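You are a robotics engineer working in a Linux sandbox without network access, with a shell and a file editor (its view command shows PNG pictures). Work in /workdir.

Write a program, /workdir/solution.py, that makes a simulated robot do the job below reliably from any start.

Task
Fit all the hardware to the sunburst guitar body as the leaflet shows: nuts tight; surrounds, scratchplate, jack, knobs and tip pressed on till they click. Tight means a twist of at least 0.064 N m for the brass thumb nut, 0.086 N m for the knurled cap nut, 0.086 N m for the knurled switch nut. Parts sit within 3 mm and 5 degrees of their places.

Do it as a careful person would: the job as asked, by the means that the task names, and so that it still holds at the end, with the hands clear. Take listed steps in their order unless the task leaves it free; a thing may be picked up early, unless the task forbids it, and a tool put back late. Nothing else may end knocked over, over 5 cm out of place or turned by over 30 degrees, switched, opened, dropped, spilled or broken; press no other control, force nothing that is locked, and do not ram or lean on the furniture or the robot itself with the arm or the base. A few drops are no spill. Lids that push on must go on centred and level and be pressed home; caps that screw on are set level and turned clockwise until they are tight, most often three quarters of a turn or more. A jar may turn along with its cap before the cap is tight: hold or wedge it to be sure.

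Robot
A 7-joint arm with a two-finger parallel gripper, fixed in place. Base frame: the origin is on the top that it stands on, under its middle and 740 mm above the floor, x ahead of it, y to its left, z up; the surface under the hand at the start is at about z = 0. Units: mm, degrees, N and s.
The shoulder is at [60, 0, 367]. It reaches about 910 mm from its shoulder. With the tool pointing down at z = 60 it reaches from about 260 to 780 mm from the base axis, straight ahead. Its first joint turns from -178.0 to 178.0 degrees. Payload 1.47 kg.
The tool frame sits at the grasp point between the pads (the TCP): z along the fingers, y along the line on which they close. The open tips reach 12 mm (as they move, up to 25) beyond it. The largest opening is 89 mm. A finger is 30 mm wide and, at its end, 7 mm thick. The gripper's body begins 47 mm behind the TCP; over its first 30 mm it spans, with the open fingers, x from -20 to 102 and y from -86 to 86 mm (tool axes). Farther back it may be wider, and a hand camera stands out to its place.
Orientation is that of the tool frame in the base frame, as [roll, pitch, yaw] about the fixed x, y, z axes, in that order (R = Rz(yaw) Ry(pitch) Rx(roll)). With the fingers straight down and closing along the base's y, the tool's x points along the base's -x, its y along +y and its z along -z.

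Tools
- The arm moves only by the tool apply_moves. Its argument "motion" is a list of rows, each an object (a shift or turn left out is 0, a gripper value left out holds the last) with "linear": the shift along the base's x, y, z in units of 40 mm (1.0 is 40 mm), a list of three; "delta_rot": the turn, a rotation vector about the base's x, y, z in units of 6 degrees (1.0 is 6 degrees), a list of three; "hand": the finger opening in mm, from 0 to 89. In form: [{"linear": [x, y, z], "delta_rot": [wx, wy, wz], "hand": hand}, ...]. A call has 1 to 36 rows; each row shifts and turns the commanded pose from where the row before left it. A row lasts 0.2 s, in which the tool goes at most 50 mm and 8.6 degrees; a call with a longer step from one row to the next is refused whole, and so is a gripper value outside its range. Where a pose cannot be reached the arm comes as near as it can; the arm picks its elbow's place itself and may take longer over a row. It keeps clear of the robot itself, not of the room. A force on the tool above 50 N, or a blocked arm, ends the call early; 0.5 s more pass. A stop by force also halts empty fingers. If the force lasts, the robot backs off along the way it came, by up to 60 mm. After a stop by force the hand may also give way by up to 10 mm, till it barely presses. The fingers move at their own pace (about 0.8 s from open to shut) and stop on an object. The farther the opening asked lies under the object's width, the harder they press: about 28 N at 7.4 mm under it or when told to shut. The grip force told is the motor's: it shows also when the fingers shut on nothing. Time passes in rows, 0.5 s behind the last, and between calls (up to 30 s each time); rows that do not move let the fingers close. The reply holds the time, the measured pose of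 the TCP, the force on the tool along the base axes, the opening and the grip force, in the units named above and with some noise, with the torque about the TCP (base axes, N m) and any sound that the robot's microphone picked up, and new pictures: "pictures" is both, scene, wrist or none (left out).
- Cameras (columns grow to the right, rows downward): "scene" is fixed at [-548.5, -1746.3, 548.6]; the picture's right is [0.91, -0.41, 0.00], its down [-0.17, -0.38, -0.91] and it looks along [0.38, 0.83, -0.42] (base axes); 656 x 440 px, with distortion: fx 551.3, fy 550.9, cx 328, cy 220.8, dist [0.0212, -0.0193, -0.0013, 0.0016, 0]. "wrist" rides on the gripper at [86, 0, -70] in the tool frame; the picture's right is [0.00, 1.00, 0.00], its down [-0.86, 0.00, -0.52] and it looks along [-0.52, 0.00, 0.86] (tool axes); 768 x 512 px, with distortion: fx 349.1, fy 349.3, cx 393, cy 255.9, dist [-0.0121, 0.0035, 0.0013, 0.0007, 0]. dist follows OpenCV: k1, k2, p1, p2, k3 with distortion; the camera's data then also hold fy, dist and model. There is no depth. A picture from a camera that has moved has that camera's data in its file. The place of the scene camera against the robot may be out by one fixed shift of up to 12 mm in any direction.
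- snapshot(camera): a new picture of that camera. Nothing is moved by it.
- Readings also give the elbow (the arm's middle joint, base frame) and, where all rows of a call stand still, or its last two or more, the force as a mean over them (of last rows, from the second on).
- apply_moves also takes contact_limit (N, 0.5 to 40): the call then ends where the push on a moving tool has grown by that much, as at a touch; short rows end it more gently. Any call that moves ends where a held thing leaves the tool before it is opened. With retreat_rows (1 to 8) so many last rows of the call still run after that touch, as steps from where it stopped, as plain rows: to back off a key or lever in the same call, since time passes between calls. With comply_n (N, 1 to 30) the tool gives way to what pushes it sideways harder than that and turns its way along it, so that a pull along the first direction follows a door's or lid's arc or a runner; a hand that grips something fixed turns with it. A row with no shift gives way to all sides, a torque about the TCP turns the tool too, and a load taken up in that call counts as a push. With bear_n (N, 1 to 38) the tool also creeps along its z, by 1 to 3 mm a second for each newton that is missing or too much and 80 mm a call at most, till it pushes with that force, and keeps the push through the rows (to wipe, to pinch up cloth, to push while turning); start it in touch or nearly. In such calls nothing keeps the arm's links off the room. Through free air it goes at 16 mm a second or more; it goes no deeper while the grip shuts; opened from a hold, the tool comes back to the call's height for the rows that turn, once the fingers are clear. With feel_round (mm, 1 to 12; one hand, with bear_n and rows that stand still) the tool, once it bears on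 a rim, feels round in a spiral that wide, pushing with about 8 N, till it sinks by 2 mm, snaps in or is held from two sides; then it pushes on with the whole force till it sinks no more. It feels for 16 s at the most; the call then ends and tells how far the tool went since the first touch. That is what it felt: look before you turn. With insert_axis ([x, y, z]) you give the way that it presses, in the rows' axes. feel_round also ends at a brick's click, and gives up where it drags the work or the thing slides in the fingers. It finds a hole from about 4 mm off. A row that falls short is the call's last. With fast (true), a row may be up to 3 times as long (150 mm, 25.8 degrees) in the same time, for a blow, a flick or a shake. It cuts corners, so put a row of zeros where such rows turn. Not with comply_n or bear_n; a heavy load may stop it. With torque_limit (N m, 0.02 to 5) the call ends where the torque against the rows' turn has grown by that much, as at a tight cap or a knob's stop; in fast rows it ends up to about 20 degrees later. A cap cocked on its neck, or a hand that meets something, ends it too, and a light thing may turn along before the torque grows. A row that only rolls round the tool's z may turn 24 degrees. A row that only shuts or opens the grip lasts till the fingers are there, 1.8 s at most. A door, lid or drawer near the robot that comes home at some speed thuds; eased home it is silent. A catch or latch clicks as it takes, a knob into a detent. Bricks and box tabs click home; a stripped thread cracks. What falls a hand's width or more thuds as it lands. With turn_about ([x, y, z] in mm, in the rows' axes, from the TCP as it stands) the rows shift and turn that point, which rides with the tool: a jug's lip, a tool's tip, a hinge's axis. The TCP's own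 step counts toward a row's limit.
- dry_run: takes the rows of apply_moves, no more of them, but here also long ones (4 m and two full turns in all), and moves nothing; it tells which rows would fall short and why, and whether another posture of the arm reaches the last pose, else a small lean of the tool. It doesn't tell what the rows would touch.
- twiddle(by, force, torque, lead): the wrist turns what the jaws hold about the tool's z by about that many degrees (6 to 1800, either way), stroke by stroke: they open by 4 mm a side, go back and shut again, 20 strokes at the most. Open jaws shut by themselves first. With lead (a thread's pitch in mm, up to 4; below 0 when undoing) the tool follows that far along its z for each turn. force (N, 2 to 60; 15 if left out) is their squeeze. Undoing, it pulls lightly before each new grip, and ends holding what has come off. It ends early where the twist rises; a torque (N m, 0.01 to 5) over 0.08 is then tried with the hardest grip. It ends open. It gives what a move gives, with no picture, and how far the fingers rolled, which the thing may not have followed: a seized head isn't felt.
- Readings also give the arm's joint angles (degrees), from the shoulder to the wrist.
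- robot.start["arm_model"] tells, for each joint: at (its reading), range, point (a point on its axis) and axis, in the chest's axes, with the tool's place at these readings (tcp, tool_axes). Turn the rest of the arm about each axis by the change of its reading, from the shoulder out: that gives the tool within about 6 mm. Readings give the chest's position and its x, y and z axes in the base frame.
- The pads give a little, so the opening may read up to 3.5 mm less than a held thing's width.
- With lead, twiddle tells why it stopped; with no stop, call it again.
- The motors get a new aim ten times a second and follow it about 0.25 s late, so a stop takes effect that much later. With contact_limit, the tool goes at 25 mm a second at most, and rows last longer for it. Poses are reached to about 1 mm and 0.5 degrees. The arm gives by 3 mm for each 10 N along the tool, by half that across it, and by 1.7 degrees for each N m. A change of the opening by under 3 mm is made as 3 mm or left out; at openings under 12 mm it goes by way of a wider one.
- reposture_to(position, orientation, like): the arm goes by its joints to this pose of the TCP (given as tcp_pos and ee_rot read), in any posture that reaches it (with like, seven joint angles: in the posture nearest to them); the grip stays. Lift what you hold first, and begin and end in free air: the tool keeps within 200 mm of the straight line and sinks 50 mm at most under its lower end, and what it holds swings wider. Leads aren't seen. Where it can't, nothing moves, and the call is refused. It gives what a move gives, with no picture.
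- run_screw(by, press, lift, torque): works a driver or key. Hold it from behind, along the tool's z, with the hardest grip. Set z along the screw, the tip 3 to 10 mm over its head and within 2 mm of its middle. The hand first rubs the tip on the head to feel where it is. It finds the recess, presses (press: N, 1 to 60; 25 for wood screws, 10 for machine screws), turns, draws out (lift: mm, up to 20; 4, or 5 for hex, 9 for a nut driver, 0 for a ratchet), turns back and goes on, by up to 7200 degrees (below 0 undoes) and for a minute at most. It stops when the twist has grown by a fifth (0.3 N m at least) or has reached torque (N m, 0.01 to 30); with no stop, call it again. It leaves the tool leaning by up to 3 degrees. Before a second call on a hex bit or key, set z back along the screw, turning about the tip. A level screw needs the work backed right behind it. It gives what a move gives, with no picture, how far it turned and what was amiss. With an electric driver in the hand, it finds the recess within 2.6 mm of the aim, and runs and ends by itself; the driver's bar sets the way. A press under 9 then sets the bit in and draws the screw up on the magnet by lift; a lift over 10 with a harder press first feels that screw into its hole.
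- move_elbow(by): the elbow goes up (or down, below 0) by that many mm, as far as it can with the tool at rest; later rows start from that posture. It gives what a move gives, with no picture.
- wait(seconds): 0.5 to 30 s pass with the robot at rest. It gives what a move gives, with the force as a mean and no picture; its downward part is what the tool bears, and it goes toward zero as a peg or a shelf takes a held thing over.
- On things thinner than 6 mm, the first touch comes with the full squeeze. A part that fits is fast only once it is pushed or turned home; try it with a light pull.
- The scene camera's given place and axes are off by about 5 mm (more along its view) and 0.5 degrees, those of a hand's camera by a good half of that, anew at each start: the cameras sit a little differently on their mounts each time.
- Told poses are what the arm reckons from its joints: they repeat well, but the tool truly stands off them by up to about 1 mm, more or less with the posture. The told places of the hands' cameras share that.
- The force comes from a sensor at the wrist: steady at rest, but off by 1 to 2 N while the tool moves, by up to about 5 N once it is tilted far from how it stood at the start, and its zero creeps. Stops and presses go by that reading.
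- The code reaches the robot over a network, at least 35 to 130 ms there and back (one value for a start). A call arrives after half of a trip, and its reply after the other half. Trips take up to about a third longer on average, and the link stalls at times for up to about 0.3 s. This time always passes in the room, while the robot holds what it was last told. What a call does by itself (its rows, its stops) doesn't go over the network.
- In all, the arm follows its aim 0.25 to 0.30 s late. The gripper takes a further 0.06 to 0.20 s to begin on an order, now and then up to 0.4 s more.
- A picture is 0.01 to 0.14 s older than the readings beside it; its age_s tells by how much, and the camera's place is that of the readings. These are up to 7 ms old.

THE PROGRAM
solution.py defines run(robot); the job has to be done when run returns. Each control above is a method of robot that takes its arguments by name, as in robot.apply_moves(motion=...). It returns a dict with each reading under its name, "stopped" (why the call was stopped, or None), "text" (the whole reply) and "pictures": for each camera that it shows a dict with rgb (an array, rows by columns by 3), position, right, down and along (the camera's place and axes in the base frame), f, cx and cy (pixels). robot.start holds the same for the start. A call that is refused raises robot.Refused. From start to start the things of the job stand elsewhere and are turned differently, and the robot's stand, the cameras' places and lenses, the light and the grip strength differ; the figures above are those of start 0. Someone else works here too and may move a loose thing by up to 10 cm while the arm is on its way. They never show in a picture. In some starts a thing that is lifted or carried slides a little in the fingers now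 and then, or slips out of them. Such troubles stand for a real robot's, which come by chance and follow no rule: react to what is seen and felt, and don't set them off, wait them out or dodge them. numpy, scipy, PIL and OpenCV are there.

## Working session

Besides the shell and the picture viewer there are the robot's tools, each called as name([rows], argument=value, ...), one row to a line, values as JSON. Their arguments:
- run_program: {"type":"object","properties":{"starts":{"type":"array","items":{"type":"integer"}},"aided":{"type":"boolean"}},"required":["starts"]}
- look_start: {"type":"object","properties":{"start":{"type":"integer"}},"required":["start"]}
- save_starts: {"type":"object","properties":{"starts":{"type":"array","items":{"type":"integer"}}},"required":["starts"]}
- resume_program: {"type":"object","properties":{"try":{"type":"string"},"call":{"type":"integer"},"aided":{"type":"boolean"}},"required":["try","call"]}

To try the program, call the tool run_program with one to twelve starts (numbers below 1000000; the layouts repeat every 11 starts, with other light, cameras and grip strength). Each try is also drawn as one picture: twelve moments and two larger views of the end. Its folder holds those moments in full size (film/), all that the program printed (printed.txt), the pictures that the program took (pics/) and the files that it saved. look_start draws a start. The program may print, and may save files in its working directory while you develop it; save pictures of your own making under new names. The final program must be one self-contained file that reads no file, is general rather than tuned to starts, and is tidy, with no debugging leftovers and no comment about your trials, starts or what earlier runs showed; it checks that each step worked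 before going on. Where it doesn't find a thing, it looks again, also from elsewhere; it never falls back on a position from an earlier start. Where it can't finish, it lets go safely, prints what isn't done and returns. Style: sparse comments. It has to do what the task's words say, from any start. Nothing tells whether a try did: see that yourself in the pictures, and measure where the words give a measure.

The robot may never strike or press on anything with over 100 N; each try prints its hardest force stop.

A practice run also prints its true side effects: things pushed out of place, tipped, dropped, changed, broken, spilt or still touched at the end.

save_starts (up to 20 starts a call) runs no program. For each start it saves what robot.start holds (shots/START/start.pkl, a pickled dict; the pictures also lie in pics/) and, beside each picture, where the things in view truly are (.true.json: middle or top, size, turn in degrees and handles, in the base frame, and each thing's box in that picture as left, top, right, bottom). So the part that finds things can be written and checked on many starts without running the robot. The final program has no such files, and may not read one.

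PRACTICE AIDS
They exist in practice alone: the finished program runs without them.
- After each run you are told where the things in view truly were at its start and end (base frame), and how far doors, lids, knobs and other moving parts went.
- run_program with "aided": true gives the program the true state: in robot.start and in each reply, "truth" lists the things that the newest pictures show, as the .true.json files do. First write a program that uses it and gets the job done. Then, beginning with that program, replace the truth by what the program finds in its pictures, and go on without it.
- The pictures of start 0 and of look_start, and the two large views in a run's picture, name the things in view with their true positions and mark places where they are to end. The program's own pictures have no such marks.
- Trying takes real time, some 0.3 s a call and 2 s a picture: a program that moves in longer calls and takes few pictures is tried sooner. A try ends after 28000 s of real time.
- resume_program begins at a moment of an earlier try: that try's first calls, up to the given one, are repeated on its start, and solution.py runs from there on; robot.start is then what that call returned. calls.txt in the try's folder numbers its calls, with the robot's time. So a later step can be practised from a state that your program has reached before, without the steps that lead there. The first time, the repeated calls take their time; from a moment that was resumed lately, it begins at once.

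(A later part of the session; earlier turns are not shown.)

```bash
cd /workdir; ls; wc -l src/*.py; cat src/j_job.py
```

```text
dev
pics
runs
shots
solution.py
src
start0
   268 src/a_geom.py
   149 src/b_vision.py
   171 src/c_models.py
    70 src/d_find.py
   280 src/d_search.py
   186 src/e_arm.py
   319 src/f_bench.py
   206 src/g_scout.py
   260 src/h_grips.py
   156 src/i_hand.py
   333 src/j_job.py
  2398 total


# ---------------------------------------------------------------- fitting a part

SPRING = 0.18  # under a load the arm springs outward by this share of what it springs up


class Fitter(Handler):
    tried, clicks = None, 0

    def aim(self, seat, spin):
        """Looks at the seat and the held part; gives the tool's pose with the part on its seat."""
        view = self.arm.look()
        self.check_grip()
        if not self.see_held(view):
            raise Setback(f'the {seat.kind.name} has turned in the fingers')
        self.sight(view, seat.place.p, [(self.held.shape, self.arm.pose @ self.held.pose)])
        return self.body @ seat.place @ spin @ self.held.pose.inv()

    def insert(self, seat, way):
        """Lowers the held part till its seat has taken it; gives the tool's pose with the part right home."""
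        arm, blocks = self.arm, self.arm.blocks
        self.go(way)
        self.tried, self.clicks = seat, arm.clicks
        spin = ((self.body @ seat.place).inv() @ way.goal @ self.held.pose).yaw
        spin = flat(0, 0, 0, round(spin / (seat.kind.period or 1)) * (seat.kind.period or 1))
        for attempt in range(3):
            arm.touch(self.aim(seat, spin).shifted(Z * (seat.entry + 16)), 8, 5)
            home = self.aim(seat, spin)
            if arm.touch(home.shifted(Z * (seat.entry + 5)), 6, 4):
                arm.touch(home.shifted(Z * (seat.drop or -1.5)))
            self.check_grip()
            loose = not (seat.thread or seat.spots or attempt == 2)
            if arm.blocks == blocks and seat.entry + 4 > arm.pose.p[2] - home.p[2] > max(seat.drop + 2.5, 0 if loose else seat.entry - 6):
                arm.feel()
                self.check_grip()
            height = arm.pose.p[2] - home.p[2]
            if height < (seat.drop + 3 if loose else max(seat.entry - 4.5, 0.6 * seat.entry)):
                return home
            if seat.thread and arm.blocks == blocks and height < seat.entry + 4 and self.start_thread():
                return home
            self.leave(way)
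            if arm.blocks > blocks:
                raise OutOfReach(f'the arm is blocked at the place of the {seat.kind.name}')
        raise Setback(f'the {seat.kind.name} does not go onto its seat')

    def start_thread(self):
        """Turns the held nut a little under a light push; tells whether it then stands a light pull."""
        self.arm.grind(4, -45)
        return not self.arm.touch(self.arm.pose.shifted(Z * 5), 3)

    def screw(self, seat, home):
        """Turns the nut in strokes about the yaw of the tool's home pose, till two in a row find it tight."""
        arm, (pitch, torque), width, tight = self.arm, seat.thread, seat.kind.band.width, 0
        low, yaw = vec(*home.p[:2], TOP + seat.place.p[2] + seat.kind.tips[0] + reach(width)), facing(home.R)[0]
        for _ in range(round((seat.drop / pitch + 5) * 180 / seat.sweep)):
            tight = (tight + 1) * arm.twist(max(wrap(facing(arm.pose.R)[0] - yaw) + seat.sweep, 20), pitch, torque)
            if tight == 2 or arm.width < width + 2:
                break
            miss = low - arm.pose.p
            arm.move(Pose(arm.pose.p + miss * (np.abs(miss) > (1.5, 1.5, 0.8)), pointing(yaw + seat.sweep)))
        return tight == 2

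    def reject(self, seat, way):
        """A nut that turns without end and comes off at a light pull is the wrong way up. It is laid aside as such."""
        arm, kind = self.arm, seat.kind
        arm.hand(kind.band.width - 8)
        nut = arm.pose.inv() @ Pose((*arm.pose.p[:2], TOP + seat.place.p[2] + kind.shape.high[2]), turn(Y, 180))
        if abs(arm.width - kind.band.width) < 3.5 and arm.touch(arm.pose.shifted(Z * 8), 3):
            self.held, self.tried, self.lost = Part(kind, nut), None, None
            self.fallen.append(kind)
            self.leave(way)
            self.lay(0)
            raise Setback(f'the {kind.name} does not take the thread')

    def press(self, seat, spot, insist):
        """Presses on the part with the fingertips, harder by stages. The full force waits till it has little way to go."""
        arm, clicks = self.arm, self.arm.clicks
        way = self.way_to_press(self.body(spot), seat.opening)
        down = -Z - SPRING * turn(Z, azimuth(self.body(spot))) @ X
        if way:
            arm.hand(seat.opening)
            self.go(way)
            if self.descend(way, way.goal.shifted(Z * seat.drop), beyond=seat.drop + 3) > -2.3:
                for force in (16, 27, 38):
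                    if arm.clicks == clicks and (force < 30 or insist or arm.pose.p[2] < way.goal.p[2] + 3):
                        arm.touch(arm.pose.shifted(down * (6 + force / 2.5)), force - np.clip(arm.force[2], 0, 10), 0.8)
            self.leave(way)

    def regrip(self, seat, way, home, height):
        """Brings the fingers back round a part that sits that high on its seat."""
        self.arm.hand(way.opening)
        self.go(way)
        self.descend(way, home.shifted(Z * max(height, seat.drop * (not seat.thread))))

    def look_at_seat(self, seat):
        self.arm.hand(89)
        return self.look_round(self.body(seat.place.p), 165, (-60, 0, 60), 40) or [self.arm.look()]

    def gap(self, seat, views, doubtful=False):
        """How far above its place the part is seen to sit; None if it isn't seen there. In doubt its colours count too."""
        self.sight(views[0], seat.place.p, [(seat.kind.shape, self.body @ seat.place)])
        shape = Group([(seat.kind.shape, seat.place)])
        others = [(other, self.body @ pose) for other, pose in self.mounted() if pose is not seat.place]
        while True:
            found = [fit(shape, self.body.shifted(Z * z), views, (4, 3, 2), np.eye(6)[[2]], others) for z in np.arange(-2, seat.entry + 2, 2.)]
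            pose, score = max(found, key=lambda fitted: fitted[1])
            if doubtful:
                score -= min(off_colour(Part(seat.kind, pose @ seat.place), views, self.white), 0.15) + 0.1 * (pose.p[2] < TOP - 4)
            if views[1:] or (score > 0.25 and pose.p[2] < TOP + 2):
                return pose.p[2] - TOP if score > 0.2 else None
            views += self.look_at_seat(seat)

    def way_to_bare_seat(self, seat, body):
        """The way to the seat with any plain grip."""
        kind, band = seat.kind, seat.kind.band
        middle = band.line[0] * [1, 1, 0] + Z * (kind.tips[1] + reach(band.width))
        tools = (Pose(middle + turn(Z, side) @ X * slide, pointing(side))
                 for side in band.sides[:2 if kind.period == 360 else 1] for slide in dict.fromkeys((0, band.slide, -band.slide)))
        return next(filter(None, (self.way_to_seat(seat, tool, body) for tool in tools)), None)

    def rediscover(self, seat):
        """After a setback the part may sit on its seat already. Gives its height there and the way to it, or None."""
        tried, self.tried = self.tried, None
        near = [part for part in self.loose if part.kind is seat.kind and norm((part.centre - self.body(seat.place.p))[:2]) < 8]
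        if tried is seat and (near or seat.kind in self.missing()):
            height, way = self.gap(seat, self.look_at_seat(seat), True), self.way_to_bare_seat(seat, self.body)
            if way and height is not None and (height < 2.5 or seat.thread or seat.spots):
                self.loose = [part for part in self.loose if part not in near]
                return height, way
        return None

    def mount(self, seat):
        arm, found = self.arm, self.rediscover(seat)
        if found:
            height, way = found
            home, attempts = way.goal.shifted(-Z * seat.drop), range(1, 5)
        else:
            height, way, attempts = 0., self.fetch(seat), range(4)
            home = self.insert(seat, way)
        self.held, self.lost, clicks = None, self.body(seat.place.p), self.clicks
        for attempt in attempts:
            if attempt and seat.sweep:
                self.regrip(seat, way, home, height)
            tight = seat.thread and self.screw(seat, home)
            if seat.thread and seat.kind.two_faced and not tight:
                self.reject(seat, way)
            if seat.sweep and seat.spots and arm.clicks == clicks and (attempt or arm.pose.p[2] > home.p[2] + seat.drop + 2):
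                arm.hand(0)
                arm.grind(13, seat.sweep, -seat.sweep, seat.sweep, 0)
            if seat.sweep or not attempt:
                arm.hand(way.opening)
                self.leave(way)
            if seat.spots and (arm.clicks == clicks or height > 2.5):
                self.press(seat, seat.spots[attempt % len(seat.spots)], attempt > 1)
            fast, height = tight or arm.clicks > clicks, self.gap(seat, [arm.look()])
            if height is None and not fast:
                break
            if (height is None or height < 2.5) and (fast or not (seat.thread or seat.clicks)):
                self.lost = None
                return self.fitted.append(seat)
            if attempt == 4 and seat.clicks and height < 1.5:
                print(f'The {seat.kind.name} is seen to be home, but no click was heard.')
                self.lost = None
                return self.fitted.append(seat)
            if not (seat.thread or seat.spots):
                break
        raise Setback(f'the {seat.kind.name} is not home and fast')


# ---------------------------------------------------------------- the job

class Job(Fitter):
    def __init__(self, arm):
        super().__init__(arm)
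        self.dragged, self.barred = 0., []

    def reachable(self, seat, body):
        """Whether the part could be fitted with the guitar lying so. What is pressed has to be over the mat."""
        body = body.shifted(3 * unit((SHOULDER - body(seat.place.p)) * [1, 1, 0]))
        for point in map(body, seat.spots[:1]):
            if self.frame.local(point)[0] < MAT[:, 0].min() + 10 or not self.way_to_press(point, seat.opening, body):
                return False
        return bool(self.way_to_bare_seat(seat, body))

    def make_room(self, seat):
        """Slides the guitar along its length where the robot is in its own way at this seat, if possible once for the next few."""
        @functools.cache
        def serves(seat, target):
            return (all(seat is not other or abs(target - there) > 15 for other, there in self.barred)
                    and self.reachable(seat, self.body.shifted(self.body.R @ X * (target - self.dragged))))

        if serves(seat, self.dragged):
            return
        targets = [target for target in sorted(range(-200, 71, 10), key=abs) if abs(target - self.dragged) > 6]
        for count, target in itertools.product((5 if seat.kind.shape is KNOB else 3, 2, 1), targets):
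            seats = self.bare_seats()[:count]
            if (all(serves(seat, target - spare * np.sign(target)) for seat in seats for spare in (0, 30 if seat.thread else 10))
                    and self.drag(target - self.dragged)):
                return
        if not self.reachable(seat, self.body):
            raise Setback(f'the place of the {seat.kind.name} is out of reach')

    def drag(self, distance):
        """Slides the guitar by the tailpiece or, till that is on, by a cavity; tells whether there was a way to do so."""
        arm, step = self.arm, self.body.R @ X * distance
        skin = self.body(np.vstack([BODY_SKIN[::3]] + [pose(shape.skin[::3]) for shape, pose in self.mounted()]))
        swept = cKDTree(np.vstack([skin + step * share for share in np.linspace(0, 1, 2 + int(abs(distance) / 12))]))
        if swept.query(np.vstack([self.fixed] + [thing.skin for thing in self.things() if not thing.kind]))[0].min() < 3:
            return False
        bare = all(seat.kind.shape is not TAILPIECE for seat in self.fitted)
        grasp, opening, lean, play = (vec(0, 0, -8), 20, 18, 2.5) if bare else (vec(-90, 0, 5.5), 30, 0, 0)
        handle, moved, ahead = self.body(grasp), self.body.shifted(step), unit(step)
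        for yaw in sorted(self.body.yaw + vec(90, -90), key=lambda yaw: abs(wrap(yaw - azimuth(handle)))):
            R = pointing(yaw, -lean if abs(wrap(yaw - azimuth(handle))) < 90 else lean)
            start = Pose(handle - R @ Z * reach(18), R)
            end = start.shifted(step)
            way = self.way_down(start, opening, self.cloud(start.p, 330))
            back = self.way_down(end, opening, self.cloud(end.p, 330, body=moved))
            if way and back and all(self.hand_gap(start.shifted(step * share / 8), opening, self.fixed, 0) > 4 for share in range(8)):
                way.joints = self.stance(*way.poses, end, back.top)
                if way.joints is not None:
                    break
        else:
            return False
        self.sought = None
        for _ in range(5):
            blocking = [part for part in self.loose if swept.query(part.skin)[0].min() < 12]
            if blocking:
                self.shift(*blocking)
        arm.hand(opening)
        self.go(way)
        self.sight(arm.look(), grasp)
        before = self.body
        start = start.shifted(before(grasp) - handle)
        if self.descend(way, start) < 3:
            if bare:
                arm.haul(step + ahead * play)
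                arm.move(arm.pose.shifted(-ahead * play))
            else:
                arm.hand(0)
                if 14 < arm.width < 21:
                    arm.haul(step)
                arm.hand(opening)
        self.body = before.shifted(ahead * ((arm.pose.p - start.p) @ ahead))
        arm.lift(max(way.top.p[2], back.top.p[2]))
        self.spot_guitar()
        gone = before.local(self.body.p)[0]
        self.dragged += gone
        if abs(gone - distance) > 10:
            raise Setback('the guitar did not slide')
        return True

    def recover(self):
        """Frees the hand after a setback, and looks for the guitar and for what may have been lost."""
        if self.held:
            self.lay(np.clip(facing(self.held.pose.inv().R)[1], *LEANS))
        self.spot_guitar()
        if self.lost is not None:
            point, self.lost = self.lost * [1, 1, 0], None
            self.look_about(point, 130)

    def persist(self, step):
        """Tries a step till it works."""
        reason, self.dead_ends = None, []
        for _ in range(10):
            try:
                if reason:
                    self.recover()
                return step()
            except (Setback, self.arm.robot.Refused) as setback:
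                reason = setback
        raise GiveUp(reason)

    def bare_seats(self):
        return [seat for seat in SEATS if seat not in self.fitted]

    def check_bridge(self):
        """Nothing holds the bridge down, so a hard snap may jolt it off its seat."""
        for seat in [seat for seat in self.fitted if seat.kind.shape is BRIDGE and self.fitted[-1].spots]:
            self.arm.hand(89)
            views = self.look_round(self.body(seat.place.p), 180, (0,), 40)
            height = self.gap(seat, views) if views else 0
            if height is None or height > 3.5:
                self.fitted.remove(seat)
                self.fallen.append(seat.kind)
                self.tried, self.lost = seat, self.body(seat.place.p)
                raise Setback('the bridge has come off its seat')

    def fit_next(self):
        """Fits the next part; tells whether there was one left."""
        self.check_bridge()
        if not self.bare_seats():
            return False
        seat = self.bare_seats()[0]
        self.make_room(seat)
        try:
            self.mount(seat)
        except OutOfReach:
            self.barred.append((seat, self.dragged))
            raise
        return True

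    def slide_back(self):
        if abs(self.dragged) > 25 and not self.drag(-self.dragged):
            raise GiveUp('there is no way to slide the guitar back')

    def work(self):
        self.find_guitar()
        self.take_stock()
        while self.persist(self.fit_next):
            pass

    def let_go(self):
        """Lays down what is still held: on a free place or, failing that, right below the hand."""
        if self.held:
            with contextlib.suppress(GiveUp):
                self.persist(self.recover)
        if self.held:
            self.arm.touch(self.arm.pose.shifted(-Z * self.arm.pose.p[2]), 3)
            self.arm.hand(self.arm.width + 18)
            self.held = None


def run(robot):
    job = Job(Arm(robot))
    for stage in (job.work, job.let_go, lambda: job.persist(job.slide_back), lambda: job.arm.lift(260)):
        try:
            stage()
        except (GiveUp, Setback, robot.Refused) as reason:
            print(f'Stopped: {reason}.')
    undone = [seat.kind.name for seat in job.bare_seats()]
    print('Not fitted: ' + ', '.join(undone) + '.' if undone else 'All the hardware is fitted.')
```

```bash
cd /workdir; cat src/e_arm.py; cat dev/x16.py; cat dev/ed.py
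```

```text
# ---------------------------------------------------------------- the arm

def pointing(yaw, lean=0.):
    """Fingers down, the camera on the side of that heading; a lean swings the tips to that side."""
    return turn(Z, yaw) @ turn(Y, -lean) @ np.diag([1., -1, -1])


def facing(R):
    """The heading and the lean that pointing would need to turn the tool so."""
    return heading(np.cross(Z, R[:, 1])), math.degrees(math.atan2(R[2, 0], -R[2, 2]))


def azimuth(point):
    return heading(point - SHOULDER)


def viewpoint(target, distance, yaw, slant):
    """The tool's pose from which the camera sees the target from that heading, so far off the vertical."""
    R = pointing(yaw, 31.2 - slant)
    return Pose(target - R @ (View.NOMINAL.p + View.NOMINAL.axis * distance), R)


def finger_boxes(width, shut=None):
    """Lower and upper corners of the blocks that one finger fills as it closes from width to shut."""
    shut = width if shut is None else shut
    tip, inner, outer = reach(min(max(shut, 18), width)), shut / 2, width / 2
    return vec([(-15, inner, tip - 20), (15, outer + 7, tip)], [(-15.5, inner, tip - 44), (15.5, outer + 13, tip - 16)])


def hand_boxes(width):
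    return vec([(-19, 0, -50), (19, width / 2 + 23, reach(width) - 42)], [(-22, 0, -80), (102, 50, -52)],
               [(-22, 0, -80), (22, min(86, width / 2 + 50), -40)], [(-40, 0, -150), (102, 55, -77)],
               [(-46, 0, -290), (46, 46, -150)])


def box_gap(points, boxes):
    """How far the nearest point lies outside the boxes and their mirror images; below zero, how deep inside."""
    if not len(points):
        return 99.
    q = np.array([points[:, 0], np.abs(points[:, 1]), points[:, 2]], np.float32)
    boxes = boxes.astype(np.float32)[..., None]
    out = np.maximum(boxes[:, 0] - q, q - boxes[:, 1])
    deepest = out.max(1).min()
    return float(deepest if deepest < 0 else np.sqrt((np.maximum(out, 0) ** 2).sum(1).min()))


def box_corners(boxes):
    corners = boxes[:, list(itertools.product((0, 1), repeat=3)), [0, 1, 2]].reshape(-1, 3)
    return np.vstack([corners, corners * [1, -1, 1]])


class Arm:
    def __init__(self, robot):
        self.robot, self.clicks, self.blocks, self.stalls = robot, 0, 0, 0
        self.read(robot.start)
        self.mount = np.zeros(6)
        model, chest = robot.start['arm_model'], vec(*robot.start['chest position'])
        self.home, self.limits = np.array(model['at']), np.array(model['range'])
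        self.pivots, self.axes = model['point'] + chest, unit(np.array(model['axis']))
        self.home_pose = Pose(model['tcp'] + chest, np.array(model['tool_axes']).T)

    def read(self, reply):
        self.reply = reply
        self.pose = Pose(reply['tcp_pos'], Rotation.from_euler('xyz', reply['ee_rot'], degrees=True).as_matrix())
        self.joints, self.width = np.array(reply['joint angles']), reply['width']
        self.force = np.array(reply.get('mean force', reply['wrist_force']))
        self.clicks += bool(re.search('heard:.*(snap|click)', reply.get('text', '')))
        self.blocks += 'blocked' in (reply.get('stopped') or '')
        self.stalls += bool(reply.get('stopped'))
        return reply

    def forward(self, joints):
        """The tool's pose, the joints' pivots and axes, and how the tool moves with each joint."""
        moved, pivots, axes = Pose(), [], []
        for pivot, axis, change in zip(self.pivots, self.axes, joints - self.home):
            pivots.append(moved(pivot))
            axes.append(moved.R @ axis)
            R = from_rotvec(axis * change)
            moved = moved @ Pose(pivot - R @ pivot, R)
        pose, pivots, axes = moved @ self.home_pose, np.array(pivots), np.array(axes)
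        return pose, pivots, axes, np.vstack([np.cross(axes, pose.p - pivots).T / 200, axes.T])

    def solve(self, pose, joints, elbow=None):
        """Joint angles near these for the pose, or None. Elbow is a direction, and how far along it the elbow should lie."""
        for count in range(0 if elbow else 8, 36):
            at, pivots, axes, slope = self.forward(joints)
            error = np.r_[(pose.p - at.p) / 200, cv2.Rodrigues(pose.R @ at.R.T)[0].ravel()]
            if count < 8:
                error = np.r_[error, (elbow[1] - (pivots[3] - SHOULDER) @ elbow[0]) / 200]
                slope = np.vstack([slope, np.cross(axes, pivots[3] - pivots) @ elbow[0] / 200 * (np.arange(7) < 3)])
            elif np.abs(error).max() < 2e-3:
                return joints
            step = slope.T @ np.linalg.solve(slope @ slope.T + 1e-3 * np.eye(len(error)), error)
            joints = np.clip(joints + np.degrees(step) / max(1, np.abs(step).max() / 0.4), *(self.limits + [4, -4]).T)
        return None

    def posture(self, pose, swing=0.):
        """Joint angles for the pose with the elbow up and so far to the right, and the forearm little twisted; or None."""
        side, bend = azimuth(pose.p - 200 * pose.axis), np.clip(swing / 2, -60, 60)
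        roll, found = np.clip(wrap(side - facing(pose.R)[0] + bend / 2), -170, 170), []
        for wrist in (55, -30):
            joints = self.solve(pose, vec(side - bend, 15 + abs(swing) / 10, bend, 120, -bend, wrist, roll), (turn(Z, side - 90) @ X, swing))
            if joints is not None and abs(joints[4]) < 125 and abs(joints[2]) < 50 + 0.7 * abs(swing):
                found.append(joints)
            if found and abs(found[-1][4]) < 80:
                break
        return min(found, key=lambda joints: abs(joints[4]), default=None)

    def links(self, joints):
        """The tool's pose and points along the middle of the arm."""
        pose, pivots, axes, _ = self.forward(joints)
        knots = vec(pivots[1], pivots[2], pivots[3], pivots[4] - 342 * axes[4], pivots[4], pivots[6] - 97 * axes[6])
        return pose, np.vstack([np.linspace(a, b, 2 + int(norm(b - a) / 40))[1:] for a, b in zip(knots, knots[1:])])

    @staticmethod
    def rows(start, poses, stride=45., swivel=8.4):
        rows = []
        for pose in poses:
            shift, spin = pose.p - start.p, rotvec(pose.R @ start.R.T)
            count = max(1, math.ceil(norm(shift) / stride), math.ceil(norm(spin) / swivel))
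            rows += [{'linear': (shift / count / 40).tolist(), 'delta_rot': (spin / count / 6).tolist()}
                     for _ in range(count)]
            start = pose
        return rows

    def move(self, *poses, stride=45., **options):
        """Goes through the poses in straight lines; tells whether it got to the last."""
        rows = self.rows(self.pose, poses, stride)
        for i in range(0, len(rows), 36):
            if self.read(self.robot.apply_moves(motion=rows[i:i + 36], **options))['stopped']:
                return False
        return norm(poses[-1].p - self.pose.p) + 2 * norm(rotvec(poses[-1].R @ self.pose.R.T)) < 8

    def rise(self, height):
        return self.move(self.pose.shifted(Z * height), stride=20)

    def lift(self, z, force=15.):
        """Goes straight up to that height, or till it meets something."""
        self.touch(self.pose.shifted(Z * max(z - self.pose.p[2], 0)), force, 5)

    def haul(self, step):
        """Shifts the tool against a load, under which it lags behind its aim, and ends relaxed."""
        start, sent, way = self.pose.p, 0., unit(step)
        for _ in range(6):
            rest = min((start + step - self.pose.p) @ way, norm(step) + 25 - sent)
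            if rest > 2:
                self.move(self.pose.shifted(way * rest), stride=5, contact_limit=36)
                sent = (self.pose.p - start) @ way if self.reply['stopped'] else sent + rest
                if norm(self.force) > 26:
                    return
        self.move(self.pose.shifted(self.pose.p - start - way * sent), stride=6)

    def hand(self, opening):
        self.read(self.robot.apply_moves(motion=[{'hand': float(np.clip(opening, 0, 89))}]))

    def touch(self, goal, force=4., stride=2.):
        """Goes slowly to the goal, or till it meets something."""
        return self.move(goal, stride=stride, contact_limit=force)

    def feel(self):
        """Feels round under the tool for a way further down."""
        self.read(self.robot.apply_moves(motion=[{}] * 3, bear_n=8, feel_round=4, insert_axis=[0, 0, -1]))

    def grind(self, force, *angles):
        """Turns the tool to each of these angles in turn while it bears down with that force."""
        self.move(*[Pose(self.pose.p, turn(Z, a) @ self.pose.R) for a in angles], bear_n=force)

    def twist(self, degrees, pitch, torque):
        """Turns a nut clockwise; tells whether it came tight."""
        return 'twist' in (self.read(self.robot.twiddle(by=degrees, force=15, lead=pitch, torque=torque))['stopped'] or '')

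    def jump(self, joints, pose):
        """Goes by the joints to a pose that these angles reach."""
        try:
            reply = self.robot.reposture_to(position=pose.p.tolist(), like=joints.tolist(),
                                            orientation=Rotation.from_matrix(pose.R).as_euler('xyz', degrees=True).tolist())
        except self.robot.Refused:
            return False
        return not self.read(reply)['stopped']

    def look(self):
        """A picture with the arm at rest."""
        picture = self.read(self.robot.apply_moves(motion=[{}], pictures='wrist'))['pictures']['wrist']
        return View(picture, self.width, self.mount)
def own(j, seat, home):
    arm, (pitch, torque), width, tight = j.arm, seat.thread, seat.kind.band.width, 0
    low, yaw = vec(*home.p[:2], TOP + seat.place.p[2] + seat.kind.tips[0] + reach(width)), facing(home.R)[0]
    opts = dict(comply_n=3) if START in (85,) else dict(contact_limit=12)
    M = lambda: arm.reply['moment'][2]
    def rest(): arm.read(arm.robot.apply_moves(motion=[{}] * 2))
    for n in range(round((seat.drop / pitch + 5) * 180 / seat.sweep)):
        m0 = M(); arm.hand(width - 8); F0, p0, y0, w0 = arm.force, arm.pose.p, facing(arm.pose.R)[0], arm.width
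        try: arm.move(Pose(arm.pose.p, pointing(yaw - seat.sweep)), torque_limit=torque, **opts)
        except arm.robot.Refused as e: say('refused', e); opts = dict(contact_limit=12); continue
        why = arm.reply['stopped'] or ''
        say(f'   stroke {n} w{w0} F0{F0} F{arm.force} dp{arm.pose.p - p0} turned {wrap(y0 - facing(arm.pose.R)[0]):.0f} M{M() - m0:.2f} J4 {arm.joints[3]:.0f} off{arm.pose.p - low} {why[:40]}', re.findall('heard[^\n]*', arm.reply['text']))
        hard = 'twist' in why or 'torque' in why
        tight = (tight + 1) * hard
        if hard:
            rest(); say(f'    rest M{M() - m0:.2f}')
            if tight == 2 and START in (88, 99) and not len(j.fitted) == 1:
                for k in range(20 if START == 88 else 1):
                    arm.move(Pose(arm.pose.p, turn(Z, -3 if START == 88 else -100) @ arm.pose.R))
                    say(f'    more {wrap(y0 - facing(arm.pose.R)[0]):.0f} M{M() - m0:.2f} F{arm.force}', re.findall('heard[^\n]*', arm.reply['text']))
        arm.hand(width + 9)
        if tight == 2: break
        miss = low - arm.pose.p
        arm.move(Pose(arm.pose.p + miss * (np.abs(miss) > (1.5, 1.5, 0.8)), pointing(yaw + seat.sweep)), contact_limit=8)
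        if arm.reply['stopped']: say('    back stopped', arm.force)
    return tight == 2
def springs(j):
    arm = j.arm
    for spot in ((160, 30, 0), (-140, 30, 0)):
        way = j.way_to_press(j.body(vec(*spot)), 0)
        if not way: continue
        arm.hand(0); j.go(way); out = turn(Z, azimuth(way.goal.p)) @ X
        for slope in (0, 0.15, 0.3):
            j.descend(way, way.goal, beyond=3); p0, F0 = arm.pose.p, arm.force
            arm.move(arm.pose.shifted((-Z - slope * out) * 6), stride=1); arm.read(arm.robot.apply_moves(motion=[{}] * 3))
            say(f'  spring r{norm((p0 - SHOULDER)[:2]):.0f} slope {slope} Fz {(arm.force - F0)[2]:.1f} Fr {(arm.force - F0) @ out:.1f} Ft {(arm.force - F0) @ np.cross(Z, out):.1f} moved {(arm.pose.p - p0) @ out:.1f}')
            arm.rise(12)
        j.leave(way)
def tipjob(j):
    j.find_guitar(); j.take_stock()
    if START in (0, 76, 78): Arm.grind = lambda *a: None
    while j.persist(j.fit_next): pass
    springs(j)
def plate(j):
    j.find_guitar(); j.take_stock(); K = KINDS['scratchplate']
    def spoil():
        part = j.locate(K); j.sought = K
        if part.kind is not K: return
        if j.riders(part): j.shift(*j.riders(part)); raise Setback('riders')
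        k = copy.copy(K); k.righting = END_OVER_END; k.proper = K; part.kind = k
        plan = j.plan_shift(part); j.fallen.append(K)
        if not plan: part.kind = K; j.shift(part); raise Setback('no plan')
        j.take(part, *plan); j.lay(plan[0].lean)
        if plan[0].lean < 70: raise Setback('as is')
    def get():
        j.fetch(Seat('scratchplate', PLATE_CENTRE if START % 11 in (0, 2, 7) else (-140, 0), 25, 0)); j.arm.look(); say('  GOT', tr(j, K, j.arm.pose(j.held.centre))); j.lay(0)
    while time.time() - T0 < 1100:
        say('== spoil'); j.persist(spoil); say('== get'); j.persist(get)
if START in (85, 86, 88, 89, 99):
    Fitter.screw = own; SEATS[:] = [SEATS[0], SEATS[1], SEATS[2], SEATS[4]]
    if START == 89: STEADY_RADIUS = 0
elif START in (0, 75, 76, 82): SEATS[:] = SEATS[-1:]; Job.work = tipjob
else: Job.work = plate
MAXT[0] = 1500
run = guarded(run)
def sub(p, a, b, new):
    p='/workdir/src/'+p; s=open(p).read(); i=s.index(a); j=s.index(b,i) if b else len(s); open(p,'w').write(s[:i]+new+s[j:])
def rep(p, a, b):
    p='/workdir/src/'+p; s=open(p).read(); assert a in s, a; open(p,'w').write(s.replace(a,b))
```

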